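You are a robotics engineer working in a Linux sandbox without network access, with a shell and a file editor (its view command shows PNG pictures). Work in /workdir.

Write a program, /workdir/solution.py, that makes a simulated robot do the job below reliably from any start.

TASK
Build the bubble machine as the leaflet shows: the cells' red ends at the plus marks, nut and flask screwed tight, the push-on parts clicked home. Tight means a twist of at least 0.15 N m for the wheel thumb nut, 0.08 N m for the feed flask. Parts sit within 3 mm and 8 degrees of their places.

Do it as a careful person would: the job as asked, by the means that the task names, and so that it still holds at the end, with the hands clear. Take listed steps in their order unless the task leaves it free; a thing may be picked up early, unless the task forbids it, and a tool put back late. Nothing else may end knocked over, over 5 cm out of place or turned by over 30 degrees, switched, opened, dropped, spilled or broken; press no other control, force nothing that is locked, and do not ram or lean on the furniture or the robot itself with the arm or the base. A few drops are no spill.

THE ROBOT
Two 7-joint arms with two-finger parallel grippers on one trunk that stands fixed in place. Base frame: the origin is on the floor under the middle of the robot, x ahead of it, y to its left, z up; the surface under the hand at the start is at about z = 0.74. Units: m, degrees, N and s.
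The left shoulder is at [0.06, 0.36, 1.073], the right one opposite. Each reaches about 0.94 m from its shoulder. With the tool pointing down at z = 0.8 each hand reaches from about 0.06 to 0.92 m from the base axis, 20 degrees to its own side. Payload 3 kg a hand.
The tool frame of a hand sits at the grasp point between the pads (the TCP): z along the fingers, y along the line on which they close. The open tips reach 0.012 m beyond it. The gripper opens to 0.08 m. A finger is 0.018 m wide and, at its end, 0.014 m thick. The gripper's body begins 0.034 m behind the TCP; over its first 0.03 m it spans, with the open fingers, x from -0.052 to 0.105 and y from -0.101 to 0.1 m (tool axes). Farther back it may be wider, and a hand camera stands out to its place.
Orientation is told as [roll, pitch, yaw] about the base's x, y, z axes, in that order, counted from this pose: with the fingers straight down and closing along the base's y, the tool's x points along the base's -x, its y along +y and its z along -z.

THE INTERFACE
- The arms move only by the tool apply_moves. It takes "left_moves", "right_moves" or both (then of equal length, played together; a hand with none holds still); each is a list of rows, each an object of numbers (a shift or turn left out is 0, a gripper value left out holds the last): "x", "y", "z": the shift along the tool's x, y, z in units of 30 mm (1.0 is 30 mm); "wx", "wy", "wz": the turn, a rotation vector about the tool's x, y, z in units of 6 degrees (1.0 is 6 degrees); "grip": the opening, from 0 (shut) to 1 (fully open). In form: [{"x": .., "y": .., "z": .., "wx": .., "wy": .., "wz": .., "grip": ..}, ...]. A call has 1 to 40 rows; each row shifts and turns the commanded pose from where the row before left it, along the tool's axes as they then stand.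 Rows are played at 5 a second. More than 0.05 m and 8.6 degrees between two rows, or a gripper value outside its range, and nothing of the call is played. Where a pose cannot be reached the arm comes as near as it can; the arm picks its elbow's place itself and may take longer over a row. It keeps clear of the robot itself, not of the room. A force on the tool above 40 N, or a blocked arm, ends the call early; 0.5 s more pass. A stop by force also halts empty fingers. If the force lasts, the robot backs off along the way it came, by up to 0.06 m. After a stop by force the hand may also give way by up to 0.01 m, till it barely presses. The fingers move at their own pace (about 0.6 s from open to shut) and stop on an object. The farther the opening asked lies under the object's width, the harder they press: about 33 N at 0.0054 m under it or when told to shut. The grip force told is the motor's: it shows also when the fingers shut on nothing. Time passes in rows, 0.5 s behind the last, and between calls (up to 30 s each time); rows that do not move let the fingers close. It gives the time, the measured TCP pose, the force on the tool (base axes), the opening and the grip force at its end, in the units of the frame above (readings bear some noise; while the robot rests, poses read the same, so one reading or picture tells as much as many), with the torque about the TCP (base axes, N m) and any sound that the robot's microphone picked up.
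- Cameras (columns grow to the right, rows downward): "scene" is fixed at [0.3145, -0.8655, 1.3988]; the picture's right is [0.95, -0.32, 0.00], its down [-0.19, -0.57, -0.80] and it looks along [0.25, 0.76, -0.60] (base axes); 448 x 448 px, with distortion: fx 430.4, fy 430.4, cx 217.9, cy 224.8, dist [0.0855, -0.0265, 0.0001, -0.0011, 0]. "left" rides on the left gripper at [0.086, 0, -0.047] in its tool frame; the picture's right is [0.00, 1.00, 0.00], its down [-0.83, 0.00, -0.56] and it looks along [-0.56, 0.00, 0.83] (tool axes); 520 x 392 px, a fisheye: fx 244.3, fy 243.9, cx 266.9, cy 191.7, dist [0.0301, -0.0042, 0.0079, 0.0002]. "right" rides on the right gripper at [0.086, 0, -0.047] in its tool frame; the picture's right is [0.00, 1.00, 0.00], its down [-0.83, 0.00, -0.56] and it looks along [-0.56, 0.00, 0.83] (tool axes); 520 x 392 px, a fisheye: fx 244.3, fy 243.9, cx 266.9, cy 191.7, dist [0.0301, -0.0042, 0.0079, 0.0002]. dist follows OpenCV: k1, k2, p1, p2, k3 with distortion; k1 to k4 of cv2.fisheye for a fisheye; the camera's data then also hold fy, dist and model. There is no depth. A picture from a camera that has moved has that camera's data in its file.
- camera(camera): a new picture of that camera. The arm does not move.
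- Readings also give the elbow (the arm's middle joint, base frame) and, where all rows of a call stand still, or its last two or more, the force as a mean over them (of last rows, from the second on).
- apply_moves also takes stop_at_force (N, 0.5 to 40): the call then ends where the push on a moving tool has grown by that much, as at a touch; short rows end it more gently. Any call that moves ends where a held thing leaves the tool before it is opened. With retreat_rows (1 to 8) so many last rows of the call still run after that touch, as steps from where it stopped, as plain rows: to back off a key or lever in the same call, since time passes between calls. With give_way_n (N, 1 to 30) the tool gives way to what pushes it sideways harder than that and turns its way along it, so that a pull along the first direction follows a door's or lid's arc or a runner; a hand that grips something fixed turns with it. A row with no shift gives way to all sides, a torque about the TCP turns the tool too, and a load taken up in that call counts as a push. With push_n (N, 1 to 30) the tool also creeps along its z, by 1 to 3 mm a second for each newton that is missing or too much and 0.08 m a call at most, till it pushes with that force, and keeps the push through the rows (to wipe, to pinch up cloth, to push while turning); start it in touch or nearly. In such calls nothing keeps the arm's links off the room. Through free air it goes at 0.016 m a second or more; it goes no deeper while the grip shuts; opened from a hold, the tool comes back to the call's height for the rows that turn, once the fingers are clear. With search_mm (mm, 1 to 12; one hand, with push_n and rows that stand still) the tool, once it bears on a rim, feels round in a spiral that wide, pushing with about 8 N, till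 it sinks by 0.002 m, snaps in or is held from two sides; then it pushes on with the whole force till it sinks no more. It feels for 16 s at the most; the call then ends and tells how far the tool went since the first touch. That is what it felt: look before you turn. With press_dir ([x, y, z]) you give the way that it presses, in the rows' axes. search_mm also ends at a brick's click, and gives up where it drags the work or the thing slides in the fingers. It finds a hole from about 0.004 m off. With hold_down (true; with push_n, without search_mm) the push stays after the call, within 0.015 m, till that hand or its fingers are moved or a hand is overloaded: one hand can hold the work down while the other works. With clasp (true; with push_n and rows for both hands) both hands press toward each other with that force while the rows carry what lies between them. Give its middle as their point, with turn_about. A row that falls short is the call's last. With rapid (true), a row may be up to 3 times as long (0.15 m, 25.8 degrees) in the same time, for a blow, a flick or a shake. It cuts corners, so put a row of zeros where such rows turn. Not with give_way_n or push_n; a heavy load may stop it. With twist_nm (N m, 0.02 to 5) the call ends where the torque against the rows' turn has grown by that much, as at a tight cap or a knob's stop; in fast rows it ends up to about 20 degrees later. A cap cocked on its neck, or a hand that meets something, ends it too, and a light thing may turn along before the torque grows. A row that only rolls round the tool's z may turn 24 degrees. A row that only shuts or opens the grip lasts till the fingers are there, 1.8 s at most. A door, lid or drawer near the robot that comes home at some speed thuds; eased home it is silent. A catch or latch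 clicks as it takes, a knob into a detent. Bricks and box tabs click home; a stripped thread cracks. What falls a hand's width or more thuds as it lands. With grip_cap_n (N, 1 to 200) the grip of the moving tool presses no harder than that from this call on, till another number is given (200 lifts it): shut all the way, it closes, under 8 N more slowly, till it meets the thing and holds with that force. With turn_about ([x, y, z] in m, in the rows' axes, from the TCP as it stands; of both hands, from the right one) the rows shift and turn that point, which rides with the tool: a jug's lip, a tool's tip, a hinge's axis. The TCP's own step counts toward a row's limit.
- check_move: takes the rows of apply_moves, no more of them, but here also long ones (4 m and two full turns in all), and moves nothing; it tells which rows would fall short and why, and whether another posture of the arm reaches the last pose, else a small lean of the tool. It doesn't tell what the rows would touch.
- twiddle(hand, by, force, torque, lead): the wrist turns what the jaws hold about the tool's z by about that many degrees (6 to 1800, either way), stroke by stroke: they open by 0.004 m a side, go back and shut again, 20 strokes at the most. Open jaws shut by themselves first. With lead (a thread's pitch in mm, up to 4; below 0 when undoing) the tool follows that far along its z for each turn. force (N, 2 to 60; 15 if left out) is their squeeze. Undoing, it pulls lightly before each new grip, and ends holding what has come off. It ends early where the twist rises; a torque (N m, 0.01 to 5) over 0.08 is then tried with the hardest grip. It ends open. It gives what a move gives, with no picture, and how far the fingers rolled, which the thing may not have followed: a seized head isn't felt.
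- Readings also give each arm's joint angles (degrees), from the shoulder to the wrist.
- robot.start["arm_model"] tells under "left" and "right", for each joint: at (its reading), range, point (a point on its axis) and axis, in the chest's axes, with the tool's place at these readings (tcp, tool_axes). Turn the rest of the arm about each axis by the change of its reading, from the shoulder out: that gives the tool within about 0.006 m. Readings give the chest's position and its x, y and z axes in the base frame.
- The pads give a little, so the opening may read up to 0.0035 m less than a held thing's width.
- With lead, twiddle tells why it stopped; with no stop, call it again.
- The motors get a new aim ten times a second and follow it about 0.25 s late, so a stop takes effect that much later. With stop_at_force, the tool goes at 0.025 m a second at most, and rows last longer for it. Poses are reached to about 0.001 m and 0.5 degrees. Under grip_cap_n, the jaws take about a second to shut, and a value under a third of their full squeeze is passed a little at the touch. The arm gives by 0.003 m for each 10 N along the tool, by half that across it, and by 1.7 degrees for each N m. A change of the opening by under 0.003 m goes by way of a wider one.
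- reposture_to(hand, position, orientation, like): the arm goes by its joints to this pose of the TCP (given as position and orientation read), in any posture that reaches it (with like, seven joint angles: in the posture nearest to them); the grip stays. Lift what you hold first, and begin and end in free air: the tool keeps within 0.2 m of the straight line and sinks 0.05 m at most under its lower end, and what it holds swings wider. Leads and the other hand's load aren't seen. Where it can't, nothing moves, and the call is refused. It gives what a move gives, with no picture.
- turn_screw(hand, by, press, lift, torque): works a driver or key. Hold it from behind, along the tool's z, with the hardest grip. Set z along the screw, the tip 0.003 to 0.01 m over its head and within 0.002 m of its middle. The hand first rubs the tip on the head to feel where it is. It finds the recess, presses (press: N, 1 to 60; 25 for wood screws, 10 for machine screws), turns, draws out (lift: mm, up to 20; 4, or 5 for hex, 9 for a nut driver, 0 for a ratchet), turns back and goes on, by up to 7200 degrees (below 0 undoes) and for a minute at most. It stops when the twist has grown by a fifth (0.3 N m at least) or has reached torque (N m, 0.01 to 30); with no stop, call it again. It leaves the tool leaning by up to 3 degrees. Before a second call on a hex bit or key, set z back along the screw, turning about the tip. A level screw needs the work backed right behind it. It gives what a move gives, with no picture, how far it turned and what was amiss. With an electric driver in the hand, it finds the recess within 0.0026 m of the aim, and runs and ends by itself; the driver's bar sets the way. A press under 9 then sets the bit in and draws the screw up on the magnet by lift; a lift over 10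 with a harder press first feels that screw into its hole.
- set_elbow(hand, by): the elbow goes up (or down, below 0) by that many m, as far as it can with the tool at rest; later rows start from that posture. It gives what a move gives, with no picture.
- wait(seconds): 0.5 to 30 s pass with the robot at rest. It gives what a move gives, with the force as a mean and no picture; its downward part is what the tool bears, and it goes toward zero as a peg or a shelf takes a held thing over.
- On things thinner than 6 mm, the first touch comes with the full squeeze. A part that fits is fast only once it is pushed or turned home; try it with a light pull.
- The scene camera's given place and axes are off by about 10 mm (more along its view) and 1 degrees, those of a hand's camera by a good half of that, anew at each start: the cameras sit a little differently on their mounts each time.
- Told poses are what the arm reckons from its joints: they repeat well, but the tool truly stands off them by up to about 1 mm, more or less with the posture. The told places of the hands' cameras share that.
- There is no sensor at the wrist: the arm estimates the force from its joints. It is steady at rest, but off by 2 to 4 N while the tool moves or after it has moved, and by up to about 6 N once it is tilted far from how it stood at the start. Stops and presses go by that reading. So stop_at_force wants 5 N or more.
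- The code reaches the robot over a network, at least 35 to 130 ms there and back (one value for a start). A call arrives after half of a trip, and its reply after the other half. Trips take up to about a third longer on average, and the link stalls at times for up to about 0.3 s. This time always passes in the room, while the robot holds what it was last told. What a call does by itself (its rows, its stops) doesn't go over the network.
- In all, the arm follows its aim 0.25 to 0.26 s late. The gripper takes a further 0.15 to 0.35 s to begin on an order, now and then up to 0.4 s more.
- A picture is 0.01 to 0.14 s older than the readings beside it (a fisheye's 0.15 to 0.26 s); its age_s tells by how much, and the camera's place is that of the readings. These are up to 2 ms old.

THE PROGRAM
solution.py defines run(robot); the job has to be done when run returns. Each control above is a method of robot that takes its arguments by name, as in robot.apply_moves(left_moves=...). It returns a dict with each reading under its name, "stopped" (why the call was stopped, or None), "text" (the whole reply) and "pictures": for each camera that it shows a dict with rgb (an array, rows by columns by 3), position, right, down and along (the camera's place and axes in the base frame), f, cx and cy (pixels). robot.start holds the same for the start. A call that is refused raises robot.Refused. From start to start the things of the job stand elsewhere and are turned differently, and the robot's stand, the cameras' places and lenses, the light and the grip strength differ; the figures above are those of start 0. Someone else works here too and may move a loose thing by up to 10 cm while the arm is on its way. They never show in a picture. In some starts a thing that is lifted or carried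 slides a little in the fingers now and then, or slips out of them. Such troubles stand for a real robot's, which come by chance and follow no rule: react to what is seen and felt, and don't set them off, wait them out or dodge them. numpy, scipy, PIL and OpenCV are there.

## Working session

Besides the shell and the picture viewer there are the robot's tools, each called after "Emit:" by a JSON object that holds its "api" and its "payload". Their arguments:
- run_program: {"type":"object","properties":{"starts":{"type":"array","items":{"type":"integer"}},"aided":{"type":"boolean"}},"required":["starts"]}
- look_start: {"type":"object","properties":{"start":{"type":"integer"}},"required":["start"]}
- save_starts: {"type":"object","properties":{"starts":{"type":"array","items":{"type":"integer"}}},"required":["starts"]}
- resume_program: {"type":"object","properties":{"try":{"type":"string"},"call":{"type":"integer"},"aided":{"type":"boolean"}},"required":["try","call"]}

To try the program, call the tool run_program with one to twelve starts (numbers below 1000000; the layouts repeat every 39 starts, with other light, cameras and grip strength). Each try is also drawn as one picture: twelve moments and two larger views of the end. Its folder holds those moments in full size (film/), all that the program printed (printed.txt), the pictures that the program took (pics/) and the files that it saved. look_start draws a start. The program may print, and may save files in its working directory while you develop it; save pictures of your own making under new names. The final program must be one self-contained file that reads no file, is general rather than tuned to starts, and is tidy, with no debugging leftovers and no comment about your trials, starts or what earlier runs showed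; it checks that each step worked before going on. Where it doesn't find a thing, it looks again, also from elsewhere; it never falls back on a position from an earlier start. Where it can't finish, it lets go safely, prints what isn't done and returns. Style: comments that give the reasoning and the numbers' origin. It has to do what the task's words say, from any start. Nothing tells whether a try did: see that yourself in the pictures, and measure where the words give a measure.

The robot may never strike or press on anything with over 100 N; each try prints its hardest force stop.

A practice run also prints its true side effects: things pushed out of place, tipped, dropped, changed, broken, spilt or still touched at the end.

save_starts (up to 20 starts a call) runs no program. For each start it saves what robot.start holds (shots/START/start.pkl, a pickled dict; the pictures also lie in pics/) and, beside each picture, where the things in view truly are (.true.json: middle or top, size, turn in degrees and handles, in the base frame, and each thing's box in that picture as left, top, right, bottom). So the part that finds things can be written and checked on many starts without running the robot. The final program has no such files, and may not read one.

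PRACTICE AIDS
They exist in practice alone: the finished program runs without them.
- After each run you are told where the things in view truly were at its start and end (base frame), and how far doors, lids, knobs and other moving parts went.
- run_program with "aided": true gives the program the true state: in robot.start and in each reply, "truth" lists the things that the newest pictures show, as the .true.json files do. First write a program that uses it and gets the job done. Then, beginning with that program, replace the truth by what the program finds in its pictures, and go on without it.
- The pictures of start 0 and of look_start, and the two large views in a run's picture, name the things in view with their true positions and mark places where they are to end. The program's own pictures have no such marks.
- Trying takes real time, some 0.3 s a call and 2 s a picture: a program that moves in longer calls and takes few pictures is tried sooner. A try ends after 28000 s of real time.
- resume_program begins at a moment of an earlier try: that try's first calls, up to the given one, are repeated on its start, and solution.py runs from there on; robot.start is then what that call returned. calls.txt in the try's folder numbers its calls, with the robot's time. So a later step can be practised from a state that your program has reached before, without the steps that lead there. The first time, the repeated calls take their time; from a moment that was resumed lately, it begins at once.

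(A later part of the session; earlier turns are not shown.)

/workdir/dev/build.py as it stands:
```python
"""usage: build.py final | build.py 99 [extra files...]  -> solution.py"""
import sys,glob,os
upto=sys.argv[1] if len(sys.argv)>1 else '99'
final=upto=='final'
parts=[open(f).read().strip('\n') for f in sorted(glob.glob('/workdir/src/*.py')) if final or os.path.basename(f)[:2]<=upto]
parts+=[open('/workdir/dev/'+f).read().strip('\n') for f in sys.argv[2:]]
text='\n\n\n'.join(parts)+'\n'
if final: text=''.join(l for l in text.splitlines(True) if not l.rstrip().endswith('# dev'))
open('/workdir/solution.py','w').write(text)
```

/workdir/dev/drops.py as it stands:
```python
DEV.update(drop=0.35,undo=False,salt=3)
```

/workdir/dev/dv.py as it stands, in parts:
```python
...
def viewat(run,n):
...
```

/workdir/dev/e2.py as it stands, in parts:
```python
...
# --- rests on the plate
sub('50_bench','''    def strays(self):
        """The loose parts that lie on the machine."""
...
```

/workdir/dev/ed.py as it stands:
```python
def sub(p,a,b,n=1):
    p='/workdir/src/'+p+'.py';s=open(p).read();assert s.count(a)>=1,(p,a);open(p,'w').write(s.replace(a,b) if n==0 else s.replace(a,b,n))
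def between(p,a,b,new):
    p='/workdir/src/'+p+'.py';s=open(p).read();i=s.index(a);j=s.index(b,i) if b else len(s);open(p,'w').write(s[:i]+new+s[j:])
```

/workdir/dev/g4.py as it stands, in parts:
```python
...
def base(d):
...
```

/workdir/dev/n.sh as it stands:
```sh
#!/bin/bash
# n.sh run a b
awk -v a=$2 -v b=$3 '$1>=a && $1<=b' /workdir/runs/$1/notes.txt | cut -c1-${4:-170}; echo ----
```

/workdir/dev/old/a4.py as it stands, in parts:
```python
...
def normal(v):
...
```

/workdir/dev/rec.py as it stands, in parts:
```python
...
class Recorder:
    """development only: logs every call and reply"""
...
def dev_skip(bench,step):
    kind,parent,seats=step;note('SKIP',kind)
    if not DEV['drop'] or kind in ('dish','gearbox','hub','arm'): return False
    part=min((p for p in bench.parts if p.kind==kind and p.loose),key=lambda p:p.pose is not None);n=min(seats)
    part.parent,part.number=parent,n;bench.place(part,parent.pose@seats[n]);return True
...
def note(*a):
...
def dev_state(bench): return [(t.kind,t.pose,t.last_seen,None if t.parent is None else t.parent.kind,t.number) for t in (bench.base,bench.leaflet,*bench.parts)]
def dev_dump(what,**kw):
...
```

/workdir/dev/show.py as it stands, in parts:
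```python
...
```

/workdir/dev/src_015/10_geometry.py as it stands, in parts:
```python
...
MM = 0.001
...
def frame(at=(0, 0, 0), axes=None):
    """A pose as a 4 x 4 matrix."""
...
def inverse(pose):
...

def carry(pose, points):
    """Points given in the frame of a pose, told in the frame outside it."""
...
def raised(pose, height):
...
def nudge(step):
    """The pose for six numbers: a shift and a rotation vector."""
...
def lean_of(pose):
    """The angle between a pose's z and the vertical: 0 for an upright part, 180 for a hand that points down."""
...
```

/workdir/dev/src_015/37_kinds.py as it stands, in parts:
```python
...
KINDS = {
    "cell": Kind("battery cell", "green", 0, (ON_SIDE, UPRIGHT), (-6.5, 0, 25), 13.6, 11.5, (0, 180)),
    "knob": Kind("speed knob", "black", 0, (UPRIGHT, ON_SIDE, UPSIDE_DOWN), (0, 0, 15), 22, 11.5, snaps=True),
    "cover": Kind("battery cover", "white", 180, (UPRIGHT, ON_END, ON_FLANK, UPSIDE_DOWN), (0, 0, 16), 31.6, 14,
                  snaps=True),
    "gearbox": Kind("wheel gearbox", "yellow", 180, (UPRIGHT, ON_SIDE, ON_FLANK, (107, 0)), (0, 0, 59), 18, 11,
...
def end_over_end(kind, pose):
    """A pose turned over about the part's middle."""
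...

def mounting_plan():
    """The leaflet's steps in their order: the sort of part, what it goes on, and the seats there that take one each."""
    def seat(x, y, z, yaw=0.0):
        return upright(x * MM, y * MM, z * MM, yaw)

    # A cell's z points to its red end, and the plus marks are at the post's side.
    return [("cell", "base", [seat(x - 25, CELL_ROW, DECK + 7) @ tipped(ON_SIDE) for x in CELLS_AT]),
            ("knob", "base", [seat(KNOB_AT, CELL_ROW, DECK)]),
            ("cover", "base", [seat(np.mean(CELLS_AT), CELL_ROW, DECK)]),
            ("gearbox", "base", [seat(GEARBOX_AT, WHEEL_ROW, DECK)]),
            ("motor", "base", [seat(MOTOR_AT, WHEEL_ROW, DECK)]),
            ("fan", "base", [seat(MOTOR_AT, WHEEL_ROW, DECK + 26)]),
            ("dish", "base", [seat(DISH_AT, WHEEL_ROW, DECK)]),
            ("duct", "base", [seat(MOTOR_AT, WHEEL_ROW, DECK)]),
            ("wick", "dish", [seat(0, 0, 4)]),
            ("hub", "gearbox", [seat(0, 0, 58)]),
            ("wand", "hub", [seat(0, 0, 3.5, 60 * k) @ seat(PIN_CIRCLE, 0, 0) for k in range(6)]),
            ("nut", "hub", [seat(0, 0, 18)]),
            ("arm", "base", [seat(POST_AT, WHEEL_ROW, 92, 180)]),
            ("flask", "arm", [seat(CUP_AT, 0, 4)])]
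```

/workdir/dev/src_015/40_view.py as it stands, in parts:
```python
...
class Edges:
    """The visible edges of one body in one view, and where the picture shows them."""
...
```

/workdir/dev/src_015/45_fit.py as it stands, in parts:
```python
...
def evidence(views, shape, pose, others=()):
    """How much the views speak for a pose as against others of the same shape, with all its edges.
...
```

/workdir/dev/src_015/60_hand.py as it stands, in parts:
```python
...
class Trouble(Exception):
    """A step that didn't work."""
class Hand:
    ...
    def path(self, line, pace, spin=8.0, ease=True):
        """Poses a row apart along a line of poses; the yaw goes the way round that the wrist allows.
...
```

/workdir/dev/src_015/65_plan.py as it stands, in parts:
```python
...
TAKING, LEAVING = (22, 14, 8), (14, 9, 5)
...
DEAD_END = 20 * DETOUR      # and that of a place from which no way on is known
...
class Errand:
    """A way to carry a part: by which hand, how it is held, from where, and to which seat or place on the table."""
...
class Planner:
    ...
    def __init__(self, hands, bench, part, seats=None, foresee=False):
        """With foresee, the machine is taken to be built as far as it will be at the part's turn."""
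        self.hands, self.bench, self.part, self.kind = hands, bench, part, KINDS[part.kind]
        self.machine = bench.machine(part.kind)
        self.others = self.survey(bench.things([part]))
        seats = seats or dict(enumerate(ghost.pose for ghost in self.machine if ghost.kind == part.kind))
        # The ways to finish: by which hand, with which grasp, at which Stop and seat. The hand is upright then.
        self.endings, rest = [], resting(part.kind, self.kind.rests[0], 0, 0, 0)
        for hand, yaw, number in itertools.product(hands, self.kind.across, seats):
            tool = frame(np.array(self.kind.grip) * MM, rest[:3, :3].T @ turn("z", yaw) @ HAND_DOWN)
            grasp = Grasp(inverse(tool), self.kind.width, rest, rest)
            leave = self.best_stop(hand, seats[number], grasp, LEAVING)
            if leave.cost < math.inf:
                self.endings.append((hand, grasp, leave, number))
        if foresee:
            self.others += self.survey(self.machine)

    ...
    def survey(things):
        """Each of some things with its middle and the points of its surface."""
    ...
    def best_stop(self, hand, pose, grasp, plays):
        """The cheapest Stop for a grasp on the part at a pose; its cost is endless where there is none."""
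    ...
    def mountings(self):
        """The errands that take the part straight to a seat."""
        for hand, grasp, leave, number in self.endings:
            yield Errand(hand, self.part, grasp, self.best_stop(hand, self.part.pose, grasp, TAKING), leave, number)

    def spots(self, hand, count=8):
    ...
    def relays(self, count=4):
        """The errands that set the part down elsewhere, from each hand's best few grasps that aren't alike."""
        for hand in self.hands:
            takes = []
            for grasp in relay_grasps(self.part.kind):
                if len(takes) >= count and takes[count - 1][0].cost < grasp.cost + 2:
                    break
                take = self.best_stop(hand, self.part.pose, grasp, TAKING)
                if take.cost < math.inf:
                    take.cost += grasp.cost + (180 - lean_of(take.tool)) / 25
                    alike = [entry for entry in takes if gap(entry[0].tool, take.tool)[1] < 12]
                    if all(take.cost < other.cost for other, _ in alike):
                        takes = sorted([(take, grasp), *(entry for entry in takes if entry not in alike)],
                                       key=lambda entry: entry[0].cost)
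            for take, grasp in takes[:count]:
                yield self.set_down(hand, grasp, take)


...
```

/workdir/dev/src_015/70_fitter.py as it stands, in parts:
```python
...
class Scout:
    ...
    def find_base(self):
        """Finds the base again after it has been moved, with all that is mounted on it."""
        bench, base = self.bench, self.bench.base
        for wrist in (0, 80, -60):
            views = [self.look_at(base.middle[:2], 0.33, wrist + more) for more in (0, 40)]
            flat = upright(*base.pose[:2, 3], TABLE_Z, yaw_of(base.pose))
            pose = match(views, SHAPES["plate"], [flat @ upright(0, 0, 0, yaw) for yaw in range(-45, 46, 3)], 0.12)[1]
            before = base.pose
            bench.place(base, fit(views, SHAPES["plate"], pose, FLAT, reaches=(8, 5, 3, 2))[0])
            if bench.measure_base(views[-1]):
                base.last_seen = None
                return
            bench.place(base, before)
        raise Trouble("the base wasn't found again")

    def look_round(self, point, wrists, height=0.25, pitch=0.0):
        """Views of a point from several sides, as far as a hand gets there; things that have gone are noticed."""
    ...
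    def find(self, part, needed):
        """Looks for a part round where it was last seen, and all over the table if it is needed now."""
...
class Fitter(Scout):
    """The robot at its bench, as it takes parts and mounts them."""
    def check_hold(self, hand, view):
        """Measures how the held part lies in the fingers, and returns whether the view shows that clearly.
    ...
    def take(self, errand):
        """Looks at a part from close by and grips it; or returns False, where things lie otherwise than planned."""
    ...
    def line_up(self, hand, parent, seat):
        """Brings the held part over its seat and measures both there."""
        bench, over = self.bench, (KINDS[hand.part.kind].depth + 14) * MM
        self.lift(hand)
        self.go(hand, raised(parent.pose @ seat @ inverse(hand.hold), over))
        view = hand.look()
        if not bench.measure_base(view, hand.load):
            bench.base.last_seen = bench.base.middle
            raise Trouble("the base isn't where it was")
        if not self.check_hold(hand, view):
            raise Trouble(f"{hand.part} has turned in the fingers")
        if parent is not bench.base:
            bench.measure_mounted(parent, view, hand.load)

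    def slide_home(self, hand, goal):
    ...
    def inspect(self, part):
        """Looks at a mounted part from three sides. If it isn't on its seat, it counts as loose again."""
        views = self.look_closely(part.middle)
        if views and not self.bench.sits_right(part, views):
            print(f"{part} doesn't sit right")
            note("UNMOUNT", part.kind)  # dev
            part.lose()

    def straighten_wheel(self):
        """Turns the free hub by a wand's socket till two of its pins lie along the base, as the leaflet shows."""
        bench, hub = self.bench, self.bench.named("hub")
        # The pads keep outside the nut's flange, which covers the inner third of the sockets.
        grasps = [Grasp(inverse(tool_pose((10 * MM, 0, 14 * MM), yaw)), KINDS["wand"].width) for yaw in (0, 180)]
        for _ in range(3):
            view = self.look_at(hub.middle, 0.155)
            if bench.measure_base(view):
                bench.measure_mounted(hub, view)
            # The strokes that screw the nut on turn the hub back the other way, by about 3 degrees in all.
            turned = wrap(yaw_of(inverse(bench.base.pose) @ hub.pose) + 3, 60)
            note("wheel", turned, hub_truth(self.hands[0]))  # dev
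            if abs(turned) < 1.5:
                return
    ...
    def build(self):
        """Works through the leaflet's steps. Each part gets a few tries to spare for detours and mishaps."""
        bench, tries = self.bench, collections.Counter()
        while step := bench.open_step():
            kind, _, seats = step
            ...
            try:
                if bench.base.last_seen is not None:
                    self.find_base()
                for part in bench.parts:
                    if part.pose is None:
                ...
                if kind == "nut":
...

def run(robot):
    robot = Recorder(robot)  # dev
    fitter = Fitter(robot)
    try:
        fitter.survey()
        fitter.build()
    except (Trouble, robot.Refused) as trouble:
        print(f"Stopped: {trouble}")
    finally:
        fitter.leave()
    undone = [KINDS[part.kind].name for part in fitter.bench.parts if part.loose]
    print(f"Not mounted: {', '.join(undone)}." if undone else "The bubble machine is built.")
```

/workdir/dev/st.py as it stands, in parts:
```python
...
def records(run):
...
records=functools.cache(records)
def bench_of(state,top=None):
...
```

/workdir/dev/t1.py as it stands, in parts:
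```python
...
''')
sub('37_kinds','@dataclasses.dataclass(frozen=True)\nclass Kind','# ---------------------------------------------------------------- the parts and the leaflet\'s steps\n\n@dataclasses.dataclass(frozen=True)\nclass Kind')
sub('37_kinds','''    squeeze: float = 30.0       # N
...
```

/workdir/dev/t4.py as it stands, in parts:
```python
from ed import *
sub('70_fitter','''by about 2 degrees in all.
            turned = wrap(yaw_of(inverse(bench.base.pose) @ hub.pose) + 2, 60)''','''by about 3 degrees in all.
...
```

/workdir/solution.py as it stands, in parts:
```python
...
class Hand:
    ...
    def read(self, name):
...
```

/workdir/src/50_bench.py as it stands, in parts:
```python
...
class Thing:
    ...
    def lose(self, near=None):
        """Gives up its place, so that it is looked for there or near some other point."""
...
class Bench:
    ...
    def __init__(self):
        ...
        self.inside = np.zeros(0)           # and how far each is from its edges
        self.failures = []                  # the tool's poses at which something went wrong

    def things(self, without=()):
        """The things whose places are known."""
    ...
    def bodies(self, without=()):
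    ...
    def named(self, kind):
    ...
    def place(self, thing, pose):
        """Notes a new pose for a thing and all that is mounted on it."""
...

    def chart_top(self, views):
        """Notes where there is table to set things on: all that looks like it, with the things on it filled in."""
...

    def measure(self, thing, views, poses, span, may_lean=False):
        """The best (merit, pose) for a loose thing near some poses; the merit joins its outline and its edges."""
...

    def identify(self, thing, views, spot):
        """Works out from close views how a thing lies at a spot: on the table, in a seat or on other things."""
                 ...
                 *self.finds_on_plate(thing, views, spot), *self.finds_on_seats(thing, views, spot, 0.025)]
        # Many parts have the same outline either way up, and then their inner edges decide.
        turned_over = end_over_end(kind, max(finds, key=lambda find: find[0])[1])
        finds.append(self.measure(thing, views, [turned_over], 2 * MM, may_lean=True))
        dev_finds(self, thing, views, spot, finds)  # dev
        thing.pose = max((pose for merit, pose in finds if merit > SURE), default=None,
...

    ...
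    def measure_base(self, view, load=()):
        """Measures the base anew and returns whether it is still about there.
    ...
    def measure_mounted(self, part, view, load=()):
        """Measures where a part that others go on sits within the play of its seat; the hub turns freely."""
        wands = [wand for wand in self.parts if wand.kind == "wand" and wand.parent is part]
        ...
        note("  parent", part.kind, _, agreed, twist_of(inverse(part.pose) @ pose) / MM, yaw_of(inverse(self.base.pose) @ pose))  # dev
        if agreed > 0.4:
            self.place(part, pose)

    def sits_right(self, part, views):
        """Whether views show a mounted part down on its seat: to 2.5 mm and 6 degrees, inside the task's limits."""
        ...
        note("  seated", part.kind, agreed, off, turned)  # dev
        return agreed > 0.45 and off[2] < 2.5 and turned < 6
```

View /workdir/v/a.png

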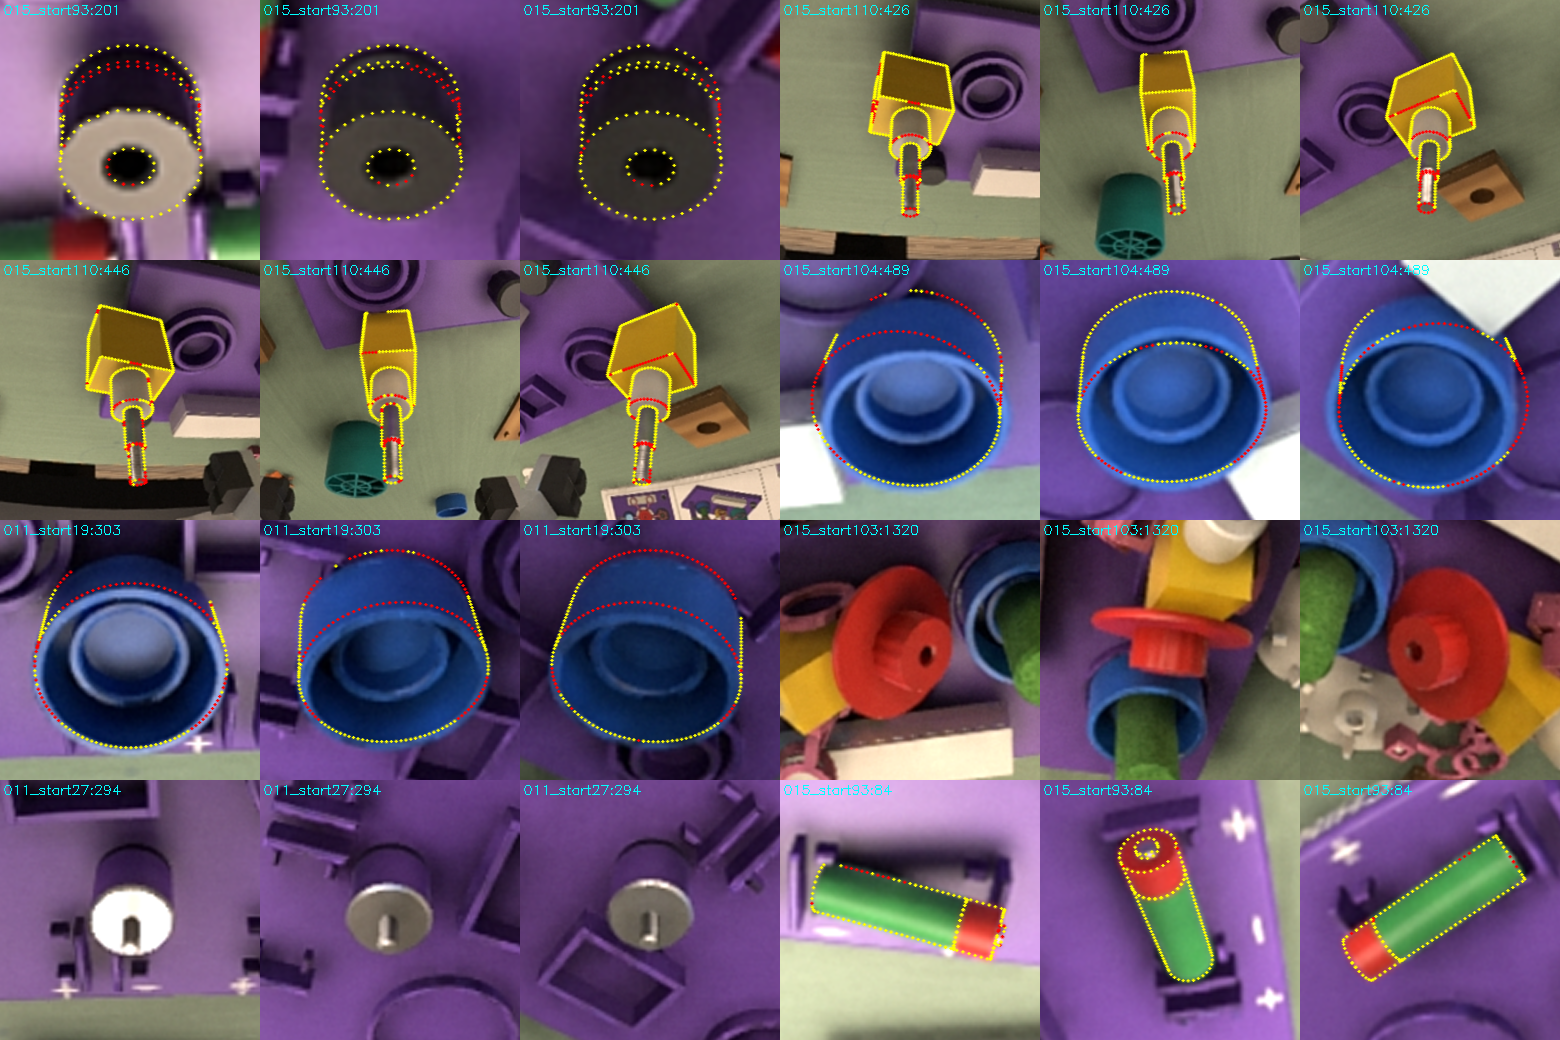

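```bash
cd /workdir/dev; cat > u3.py <<'EOF'
from st import *
import time
G['dev_finds']=lambda b,t,V,s,F:G.update(FINDS=F)
for a in sys.argv[1:]:
    run,k=a.split(':');rec=[r for w,n,r in records(run) if w=='identify' and n==int(k)][0]
    W=bench_of(rec['state']);t=W.parts[rec['index']];T=rec['truth'];V=[viewat(run,k) for k in rec['views']];O=W.bodies([t])
    W.identify(t,V,rec['spot']);F=sorted(G['FINDS'],key=lambda f:-f[0]);rng=np.random.default_rng(0)
    def show(m,p): return f'm{m:.2f} l{lean_of(p):.0f} e{evidence(V,t.shape,p,O):.0f} d{np.linalg.norm(carry(p,t.shape.middle)-T["centre"])/MM:.1f}'
    print(a,t.kind,T['tilt'],'best',show(*F[0]))
    b=F[0][1];mid=frame(carry(b,t.shape.middle));t0=time.time()
    for way in (b,end_over_end(t.kind,b)):
        print('   up/down',[show(*W.measure(t,V,[raised(way,h*MM)],4*MM,True)) for h in (-6,-3,3,6)])
        print('   shaken ',[show(*W.measure(t,V,[mid@nudge(rng.normal(size=6)*np.repeat([3*MM,.1],3))@inverse(mid)@way],4*MM,True)) for h in range(5)])
    print('  %.1fs'%(time.time()-t0))
EOF
python u3.py 015_start104:489 011_start19:303 015_start103:1320 015_start103:1350 011_start27:294
```

```text
015_start104:489 dish 7 best m0.64 l180 e66 d4.4
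   up/down ['m0.52 l180 e-9 d6.0', 'm0.63 l180 e61 d4.4', 'm0.64 l180 e63 d4.4', 'm0.75 l172 e274 d0.4']
   shaken  ['m0.64 l180 e58 d4.3', 'm0.61 l180 e33 d4.2', 'm0.58 l180 e45 d4.3', 'm0.64 l180 e22 d4.3', 'm0.60 l180 e37 d4.2']
   up/down ['m0.47 l0 e-159 d6.3', 'm0.62 l0 e-80 d4.4', 'm0.63 l0 e-80 d4.4', 'm0.76 l7 e604 d0.4']
   shaken  ['m0.64 l0 e-90 d4.5', 'm0.66 l7 e-3 d4.1', 'm0.63 l0 e-85 d4.4', 'm0.61 l0 e-58 d4.2', 'm0.68 l0 e-73 d4.1']
  6.6s
011_start19:303 dish 8 best m0.59 l0 e22 d1.7
   up/down ['m0.57 l6 e-33 d2.9', 'm0.57 l6 e-26 d2.9', 'm0.68 l8 e539 d0.3', 'm0.66 l8 e532 d0.3']
   shaken  ['m0.58 l0 e5 d1.7', 'm0.55 l6 e-88 d3.6', 'm0.52 l0 e-120 d3.5', 'm0.53 l9 e18 d2.0', 'm0.53 l8 e-88 d3.5']
   up/down ['m0.58 l173 e45 d3.0', 'm0.57 l173 e52 d3.0', 'm0.68 l173 e247 d0.4', 'm0.66 l173 e247 d0.4']
   shaken  ['m0.58 l180 e27 d1.7', 'm0.54 l169 e47 d0.8', 'm0.69 l173 e247 d0.4', 'm0.57 l180 e28 d1.7', 'm0.54 l170 e51 d1.2']
  6.7s
015_start103:1320 nut 47 best m0.50 l171 e-11 d27.9
   up/down ['m0.50 l165 e4 d28.4', 'm0.51 l162 e5 d27.2', 'm0.56 l162 e7 d25.0', 'm0.56 l160 e8 d24.7']
   shaken  ['m0.53 l160 e6 d25.7', 'm0.45 l170 e-10 d30.8', 'm0.48 l166 e1 d29.1', 'm0.58 l155 e21 d22.1', 'm0.48 l167 e0 d29.1']
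   up/down ['m0.00 l9 e-19 d32.8', 'm0.00 l9 e-18 d32.9', 'm0.22 l13 e-50 d25.8', 'm0.43 l6 e-35 d17.7']
   shaken  ['m0.00 l12 e-29 d29.5', 'm0.24 l23 e-30 d26.0', 'm0.00 l10 e-26 d30.0', 'm0.00 l3 e-28 d31.1', 'm0.00 l16 e-33 d26.1']
  4.2s
015_start103:1350 nut 47 best m0.47 l8 e-32 d17.9
   up/down ['m0.38 l21 e-34 d24.9', 'm0.48 l15 e-25 d14.9', 'm0.50 l16 e-27 d14.4', 'm0.47 l15 e-27 d13.0']
   shaken  ['m0.50 l16 e-33 d16.0', 'm0.43 l10 e-37 d15.6', 'm0.46 l11 e-31 d17.8', 'm0.45 l17 e-23 d13.1', 'm0.45 l11 e-30 d17.1']
   up/down ['m0.49 l164 e-9 d25.6', 'm0.46 l164 e-15 d19.0', 'm0.46 l161 e-30 d17.3', 'm0.47 l165 e-22 d17.9']
   shaken  ['m0.47 l158 e-19 d16.9', 'm0.51 l153 e-13 d16.3', 'm0.38 l169 e-35 d19.0', 'm0.40 l180 e-26 d20.0', 'm0.52 l156 e-10 d17.1']
  5.6s
011_start27:294 motor 0 best m0.55 l180 e6 d13.7
   up/down ['m0.47 l180 e-15 d14.9', 'm0.54 l180 e-36 d13.8', 'm0.54 l180 e-40 d13.7', 'm0.50 l180 e-43 d13.7']
   shaken  ['m0.55 l180 e-57 d13.7', 'm0.53 l180 e-80 d13.9', 'm0.48 l180 e-75 d13.9', 'm0.56 l180 e-60 d13.6', 'm0.54 l180 e-69 d13.9']
   up/down ['m0.00 l0 e-59 d19.7', 'm0.23 l0 e-70 d14.3', 'm0.39 l9 e-27 d13.1', 'm0.56 l0 e90 d2.0']
   shaken  ['m0.34 l9 e-31 d13.6', 'm0.39 l12 e-29 d13.9', 'm0.36 l8 e-31 d12.8', 'm0.36 l8 e-27 d13.3', 'm0.33 l10 e-33 d14.0']
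  4.4s
```

```bash
cd /workdir/dev; cat > e3.py <<'EOF'
from ed import *
sub('50_bench','''        # Many parts have the same outline either way up, and then their inner edges decide.
        turned_over = end_over_end(kind, max(finds, key=lambda find: find[0])[1])
        finds.append(self.measure(thing, views, [turned_over], 2 * MM, may_lean=True))
''','''        # Many parts have the same outline either way up, and views from above tell little of the height. So the best
        # find is tried again both ways and higher up, and then the inner edges decide.
        best = max(finds, key=lambda find: find[0])[1]
        finds += [self.measure(thing, views, [raised(way, rise * MM)], 4 * MM, may_lean=True)
                  for way in (best, end_over_end(kind, best)) for rise in (0, 3, 6)]
''')
EOF
python e3.py; cat > u4.py <<'EOF'
# regression: rerun all recorded identify calls that had the true part near the spot
from st import *
import time
G['dev_finds']=lambda *a:None
part=int(sys.argv[1])
for i,run in enumerate(sorted(os.path.basename(r) for r in glob.glob('/workdir/runs/01[15]_*'))):
    if i%2!=part: continue
    for what,n,rec in records(run):
        if what!='identify' or rec['truth'] is None: continue
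        if run in('015_start104','015_start103') and n>900: continue
        W=bench_of(rec['state']);t=W.parts[rec['index']];T=rec['truth']
        d=np.linalg.norm(T['centre']-rec['spot'])/MM
        V=[viewat(run,k) for k in rec['views']];O=W.bodies([t])
        old=max(((evidence(V,t.shape,p,O),p) for m,p in rec['finds'] if m>.55),key=lambda f:f[0],default=(0,None))[1]
        W.identify(t,V,rec['spot'])
        def show(p): return 'None' if p is None else f'l{lean_of(p):.0f} e{evidence(V,t.shape,p,O):.0f} d{np.linalg.norm(carry(p,t.shape.middle)-T["centre"])/MM:.1f}'
        same=(old is None)==(t.pose is None) and (old is None or (abs(lean_of(old)-lean_of(t.pose))<3 and np.linalg.norm(carry(old,t.shape.middle)-t.middle)<1.5*MM))
        print('same' if same else 'DIFF',run,n,t.kind,T['tilt'],'spot',round(d),'| old',show(old),'| new',show(t.pose),flush=True)
EOF
(python u4.py 0 > /tmp/u4_0.txt 2>&1 &) ; (python u4.py 1 > /tmp/u4_1.txt 2>&1 &); sleep 1; echo started
```

```text
started
```

```bash
cd /workdir; cat runs/01[345]_*/notes.txt | awk '$2=="parent"{print $3,$4,$5}' | sort -k1,1 -k2,2n | awk '$2>-150 || $1!="hub" {n[$1]++; if(n[$1]<=12) s[$1]=s[$1]" "$2"/"$3} END{for(k in n) print k,n[k],s[k]}'; cat runs/01[34]_*/notes.txt | awk '$2=="parent"{print $3,$4,$5}' | sort -k1,1 -k2,2n | awk '{n[$1]++; if(n[$1]<=8) s[$1]=s[$1]" "$2"/"$3} END{for(k in n) print k,n[k],s[k]}'; grep -h "parent gearbox" runs/015_start10[234]/notes.txt; grep -h "parent hub" runs/015_start102/notes.txt | tail -4
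```

```text
dish 67  55.00/0.92 56.46/0.82 61.10/0.84 64.88/0.80 65.00/0.80 65.50/0.76 66.20/0.83 66.42/0.92 66.68/0.73 67.76/0.75 69.26/0.84 71.98/0.81
arm 68  -97.88/0.10 -90.28/0.19 -69.98/0.23 10.48/0.66 12.90/0.72 17.32/0.82 20.16/0.81 20.46/0.55 20.80/0.71 20.90/0.76 23.90/0.82 25.56/0.66
hub 564  -145.82/0.10 -145.00/0.14 -142.82/0.10 -142.62/0.19 -134.54/0.14 -118.60/0.16 -107.04/0.04 -99.04/0.11 -98.68/0.15 -96.74/0.08 -95.64/0.09 -94.46/0.06
gearbox 68  -5.42/0.28 -3.52/0.39 -3.42/0.36 -3.42/0.42 -2.84/0.38 -2.00/0.50 -1.84/0.34 -0.42/0.41 0.48/0.47 0.58/0.38 0.58/0.49 1.58/0.51
dish 48  55.00/0.92 56.46/0.82 61.10/0.84 64.88/0.80 65.00/0.80 65.50/0.76 66.42/0.92 66.68/0.73
arm 48  10.48/0.66 12.90/0.72 17.32/0.82 20.80/0.71 20.90/0.76 23.90/0.82 25.56/0.66 28.80/0.82
hub 392  -27.76/0.42 -20.10/0.48 0.20/0.51 0.28/0.54 0.74/0.47 4.50/0.51 4.52/0.51 5.48/0.46
gearbox 48  -5.42/0.28 -3.52/0.39 -3.42/0.36 -3.42/0.42 -2.00/0.50 0.48/0.47 0.58/0.49 1.58/0.51
386   parent gearbox 66.12 1.00 [-0.4 0.3 -0.0 -0.0 -0.0 6.6] 0.38
392   parent gearbox 0.58 0.38 [-0.0 0.2 0.0 -0.0 0.0 -0.0] 0.38
311   parent gearbox 54.84 0.98 [-0.3 -0.5 0.0 0.0 -0.0 9.1] 0.52
317   parent gearbox 6.58 0.59 [-0.3 -0.1 -0.0 -0.0 -0.0 0.0] 0.52
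662   parent gearbox 44.96 0.98 [-0.2 -0.8 -0.0 0.0 -0.0 15.8] -179.09
668   parent gearbox -2.84 0.38 [0.0 0.3 0.0 0.0 -0.0 1.2] -179.03
619   parent hub 291.00 0.83 [-0.0 0.3 -0.0 -0.0 -0.0 6.6] 179.86
632   parent hub 278.84 0.82 [-0.7 -0.2 0.0 -0.0 -0.0 -5.5] 176.68
646   parent hub 125.46 0.73 [0.4 -0.0 -0.0 -0.0 -0.0 -1.0] 176.62
658   parent hub 141.62 0.80 [0.7 0.5 0.0 -0.0 0.0 43.5] 179.11
```

```bash
cd /workdir/dev; cat > e4.py <<'EOF'
from ed import *
# --- parts caught in a seat
sub('37_kinds','''def mounting_plan():''','''def caught_in(kind, pose, seat):
    """Whether a part has dropped into a seat, even if it hangs askew there."""
    x, y, z = (pose - seat)[:3, 3] / MM
    return math.hypot(x, y) < 3 and z < KINDS[kind].depth and lean_of(inverse(seat) @ pose) < 20


def mounting_plan():''')
sub('65_plan','''        # The ways to finish: by which hand,''','''        # A part that has dropped into a seat stays there: pulled by its far end, it would jam and lift what it sits on.
        self.caught = {number: seat for number, seat in seats.items()
                       if part.pose is not None and caught_in(part.kind, part.pose, seat)}
        seats = self.caught or seats
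        # The ways to finish: by which hand,''')
sub('65_plan','''        for hand, grasp, leave, number in self.endings:
            yield Errand(hand, self.part, grasp, self.best_stop(hand, self.part.pose, grasp, TAKING), leave, number)
''','''        plays = LEAVING if self.caught else TAKING
        for hand, grasp, leave, number in self.endings:
            yield Errand(hand, self.part, grasp, self.best_stop(hand, self.part.pose, grasp, plays), leave, number)
''')
sub('65_plan','''take.cost += grasp.cost + (180 - lean_of(take.tool)) / 25''','''take.cost += grasp.cost + (180 - lean_of(take.tool)) / 25 + DEAD_END * bool(self.caught)''')
# --- doubted parents
sub('50_bench','''        self.failures = []                  # the tool's poses at which something went wrong
''','''        self.failures = []                  # the tool's poses at which something went wrong
        self.doubted = None                 # the base or a mounted part, when a view didn't show it in its place
''')
sub('50_bench','''    def chart_top(self, views):''','''    def unmount(self, part):
        """Takes a part, and all that was mounted on it, for loose again and to be looked for."""
        for other in self.parts:
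            if other.parent is part:
                self.unmount(other)
        part.lose()

    def chart_top(self, views):''')
sub('50_bench','''        """Measures where a part that others go on sits within the play of its seat; the hub turns freely."""''',
'''        """Measures a part that others go on within the play of its seat, and returns whether it is there at all.

        The hub turns freely. Where a part is missing, a tenth of its edges agree by chance.
        """''')
sub('50_bench','''        if agreed > 0.4:
            self.place(part, pose)
''','''        if agreed > 0.4:
            self.place(part, pose)
        return agreed > 0.25
''')
sub('50_bench','''        return agreed > 0.45 and off[2] < 2.5 and turned < 6''','''        return agreed > 0.45 and off[2] < 2.5 and turned < 6

    def shows_well(self, part, view):
        """Whether a view should show enough of a mounted part to judge it by: 40 edges between two colours."""
        return (~Edges(view, part.shape, part.pose, self.bodies([part])).plain).sum() > 40''')
sub('70_fitter','''            if bench.measure_base(views[-1]):
                base.last_seen = None
                return
''','''            if bench.measure_base(views[-1]):
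                return
''')
sub('70_fitter','''            bench.base.last_seen = bench.base.middle
            raise Trouble("the base isn't where it was")
        if not self.check_hold(hand, view):
            raise Trouble(f"{hand.part} has turned in the fingers")
        if parent is not bench.base:
            bench.measure_mounted(parent, view, hand.load)
''','''            bench.doubted = bench.base
            raise Trouble("the base isn't where it was")
        if not self.check_hold(hand, view):
            raise Trouble(f"{hand.part} has turned in the fingers")
        if parent is not bench.base and not bench.measure_mounted(parent, view, hand.load):
            bench.doubted = parent
            raise Trouble(f"{parent} isn't where it was")
''')
sub('70_fitter','''            note("UNMOUNT", part.kind)  # dev
            part.lose()
''','''            note("UNMOUNT", part.kind)  # dev
            self.bench.unmount(part)

    def review(self):
        """Looks over the finished machine from three sides, and returns the parts that show but not on their seats."""
        bench, shown, seated = self.bench, set(), set()
        dev_dump("review", state=dev_state(bench))  # dev
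        for view in self.look_round(raised(bench.base.pose, 0.05)[:3, 3], (-110, 0, 110), 0.2):
            note("review", view.n)  # dev
            if bench.measure_base(view):
                bench.measure_mounted(bench.named("hub"), view)
                parts = [part for part in bench.parts if part.parent and bench.shows_well(part, view)]
                shown.update(parts)
                seated.update([part for part in parts if part not in seated and bench.sits_right(part, [view])])
        return [part for part in bench.parts if part in shown - seated]
''')
sub('70_fitter','''                if bench.base.last_seen is not None:
                    self.find_base()
''','''                if bench.doubted:
                    self.find_base() if bench.doubted is bench.base else self.inspect(bench.doubted)
                    bench.doubted = None
                    continue
''')
between('70_fitter','def run(robot):',None,'''def run(robot):
    robot = Recorder(robot)  # dev
    fitter, askew = Fitter(robot), []
    try:
        fitter.survey()
        fitter.build()
        askew = fitter.review()
    except (Trouble, robot.Refused) as trouble:
        print(f"Stopped: {trouble}")
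    finally:
        fitter.leave()
    undone = [KINDS[part.kind].name for part in fitter.bench.parts if part.loose or part in askew]
    print(f"Not in place: {', '.join(undone)}." if undone else "The bubble machine is built.")
''')
EOF
python e4.py; grep -n "last_seen" ../src/*; cat /tmp/u4_*.txt | cut -c1-4 | sort | uniq -c; grep DIFF /tmp/u4_*.txt
```

```text
../src/50_bench.py:27:        self.last_seen = None       # the point to look at when it has gone missing
../src/50_bench.py:37:        return self.last_seen if self.pose is None else carry(self.pose, self.shape.middle)
../src/50_bench.py:52:        self.last_seen = self.middle if near is None else near
../src/70_fitter.py:172:        last, views, tried = part.last_seen, [], []
../src/70_fitter.py:184:        part.last_seen = None
      2 DIFF
     23 same
/tmp/u4_0.txt:DIFF 011_start10 195 motor 90 spot 11 | old None | new l90 e182 d0.5
/tmp/u4_1.txt:DIFF 011_start12 231 motor 90 spot 10 | old None | new l90 e182 d0.6
```

```bash
cd /workdir/dev; cat > e5.py <<'EOF'
from ed import *
sub('70_fitter','''                if bench.doubted:
                    self.find_base() if bench.doubted is bench.base else self.inspect(bench.doubted)
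                    bench.doubted = None
                    continue
''','''                if bench.doubted:
                    self.settle_doubt()
                    continue
''')
sub('70_fitter','''    def review(self):''','''    def settle_doubt(self):
        """Looks for the base or the mounted part that a view didn't show in its place."""
        if self.bench.doubted is self.bench.base:
            self.find_base()
        else:
            self.inspect(self.bench.doubted)
        self.bench.doubted = None

    def review(self):''')
EOF
python e5.py; bash n.sh 015_start109 195 230; python show.py 015_start109 205 214 | cut -c1-260; ls ../runs/015_start109 ../runs/015_start109/film
```

```text
195   hold 0.87 0.03 -0.20 [0.1 -0.1 -0.1 0.0 -1.2 1.5] 13.30
196   set down [1.03 -0.03 0.07]
198 gearbox mount left 0.32 0.30 40 32 [452.3 281.8 799.0] [623.1 -29.4 818.9] 0.00 0.02 18 0.00 0.00
203   hover 0.81 [-0.50 0.06 0.00] 0.06
206   grip 17.00 [31.0] [0.2 -0.1 0.4 -0.0 -1.7 -1.9]
208 DROP gearbox [528.4 142.1 834.6]
208 TROUBLE the wheel gearbox slipped out of the fingers
216   locate gearbox 0.25
225   locate gearbox 0.25
227   elbow left 0.11 0.03 0.87
229   elbow right 0.11 0.06 0.37
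----
205 apply_moves {'left_moves': 13, 'stop_at_force': 7.0} t 429.9 [451.5 281.9 798.6] [0.0, -0.1, -38.2] F [-0.2, 0.4, -0.1] w 40.0 0.1 
206 apply_moves {'left_moves': 1, 'grip_cap_n': 30.0} t 431.3 [451.6 281.9 798.6] [0.0, -0.1, -38.2] F [-0.3, 0.6, -0.1] w 17.0 31.0 
207 apply_moves {'left_moves': 5} t 432.9 [451.8 281.9 823.3] [0.0, -0.1, -38.2] F [-1.3, 0.0, -1.1] w 17.0 30.9 
208 apply_moves {'left_moves': 14} t 436.5 [528.4 142.1 834.6] [0.0, 0.4, -72.6] F [-1.9, 0.3, -1.4] w 0.0 24.2 heard: thud | (dev) the held thing left the tool
209 wait {'seconds': 1.0} t 438.1 [528.4 142.1 834.6] [0.0, 0.4, -72.6] F [-1.8, 0.0, -1.5] w 0.0 24.0 
210 apply_moves {'left_moves': 5} t 439.7 [528.9 142.1 879.2] [0.0, 0.4, -72.6] F [-1.4, -0.8, -0.9] w 0.0 23.7 
211 apply_moves {'left_moves': 10} t 442.3 [491.8 258.4 942.8] [0.2, -0.4, -112.1] F [0.0, 0.4, 0.1] w 79.9 0.0 
212 wait {'seconds': 0.5} t 443.4 [491.8 258.3 942.8] [0.2, -0.4, -112.0] F [-0.6, 0.6, 0.1] w 79.9 0.1 
213 camera {'camera': 'left'}
214 apply_moves {'left_moves': 20} t 448.2 [450.  225.8 943.3] [0.0, 0.0, 7.8] F [-0.5, 0.1, 0.0] w 79.9 0.1 
../runs/015_start109:
calls.txt
film
film.png
log.pkl
notes.txt
pics
printed.txt
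solution.py
state.pkl

../runs/015_start109/film:
00_0s.png
01_24s.png
02_55s.png
03_83s.png
04_147s.png
05_185s.png
06_247s.png
07_311s.png
08_394s.png
09_500s.png
10_625s.png
11_747s.png
```

```bash
sleep 560; cat /tmp/u4_*.txt | cut -c1-4 | sort | uniq -c; pgrep -f u4.py
```

```text
     12 DIFF
    205 same
9345
```

```bash
sleep 60; grep -h DIFF /tmp/u4_*.txt; grep -h "same" /tmp/u4_*.txt | grep -v "d[01]\.[0-9]$" | head -40; pgrep -f u4.py
```

```text
DIFF 011_start10 195 motor 90 spot 11 | old None | new l90 e182 d0.5
DIFF 011_start17 390 motor 90 spot 8 | old None | new l89 e127 d0.3
DIFF 015_start103 733 wand 111 spot 1 | old l111 e262 d0.6 | new l33 e274 d49.3
DIFF 011_start12 231 motor 90 spot 10 | old None | new l90 e182 d0.6
DIFF 011_start19 303 dish 8 spot 2 | old l15 e-22 d2.8 | new l8 e539 d0.3
DIFF 011_start22 134 motor 68 spot 7 | old None | new l69 e156 d1.1
DIFF 015_start104 489 dish 7 spot 4 | old l173 e81 d3.9 | new l7 e604 d0.4
DIFF 015_start110 426 gearbox 0 spot 22 | old None | new l0 e359 d0.8
DIFF 015_start110 446 gearbox 0 spot 50 | old None | new l0 e350 d0.8
DIFF 015_start110 475 gearbox 0 spot 53 | old None | new l0 e379 d1.0
DIFF 015_start110 525 gearbox 0 spot 46 | old None | new l0 e333 d0.8
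DIFF 015_start93 201 knob 180 spot 1 | old None | new l180 e136 d0.8
same 011_start10 82 knob 0 spot 809 | old None | new None
same 011_start10 103 motor 0 spot 286 | old None | new None
same 011_start10 215 motor 90 spot 259 | old None | new None
same 011_start17 370 motor 90 spot 363 | old None | new None
same 011_start2 114 motor 90 spot 244 | old None | new None
same 011_start2 140 motor 90 spot 110 | old None | new None
same 011_start2 249 cell 179 spot 2 | old l90 e91 d2.2 | new l90 e87 d2.2
same 011_start5 271 wick 90 spot 2 | old l90 e179 d2.1 | new l90 e175 d2.2
same 011_start5 394 knob 0 spot 3 | old l0 e108 d2.1 | new l0 e110 d2.1
same 015_start101 717 wand 4 spot 3 | old l18 e362 d57.9 | new l18 e367 d57.9
same 015_start101 788 wand 4 spot 4 | old l0 e62 d3.1 | new l0 e62 d3.1
same 015_start103 466 wand 0 spot 1 | old l0 e428 d50.4 | new l0 e429 d50.4
same 015_start103 857 wand 0 spot 1 | old l33 e348 d46.1 | new l33 e370 d46.0
same 011_start12 252 motor 90 spot 356 | old None | new None
same 011_start15 347 motor 0 spot 783 | old None | new None
same 011_start15 365 motor 0 spot 917 | old None | new None
same 011_start22 154 motor 68 spot 206 | old None | new None
same 011_start27 294 motor 0 spot 1 | old l0 e93 d2.0 | new l0 e90 d2.0
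same 011_start7 227 wand 0 spot 32 | old None | new None
same 011_start7 267 motor 90 spot 226 | old None | new None
same 011_start7 285 motor 90 spot 353 | old None | new None
same 015_start102 795 flask 67 spot 295 | old None | new None
same 015_start102 846 flask 67 spot 291 | old None | new None
same 015_start110 558 gearbox 0 spot 54 | old None | new None
same 015_start93 225 knob 180 spot 198 | old None | new None
same 015_start93 272 knob 180 spot 308 | old None | new None
same 015_start93 323 knob 180 spot 307 | old None | new None
same 015_start93 374 knob 180 spot 306 | old None | new None
same 015_start93 406 cover 0 spot 667 | old None | new None
```

```bash
cd /workdir; sed -i "s/    if not DEV\['drop'\] or kind in ('dish','gearbox','hub','arm'): return False/    DEV['skips']=DEV.get('skips',0)+1\n    if not DEV['drop'] or kind in ('dish','gearbox','hub','arm') or DEV['skips']>1: return False/" dev/rec.py; grep -n "skips" dev/rec.py; python dev/build.py final; python dev/lint.py | grep -v shadows; python dev/build.py 99 rec.py drops.py; python -c "
import ast;ast.parse(open('solution.py').read())"
```

```text
40:    DEV['skips']=DEV.get('skips',0)+1
41:    if not DEV['drop'] or kind in ('dish','gearbox','hub','arm') or DEV['skips']>1: return False
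2424 lines
```

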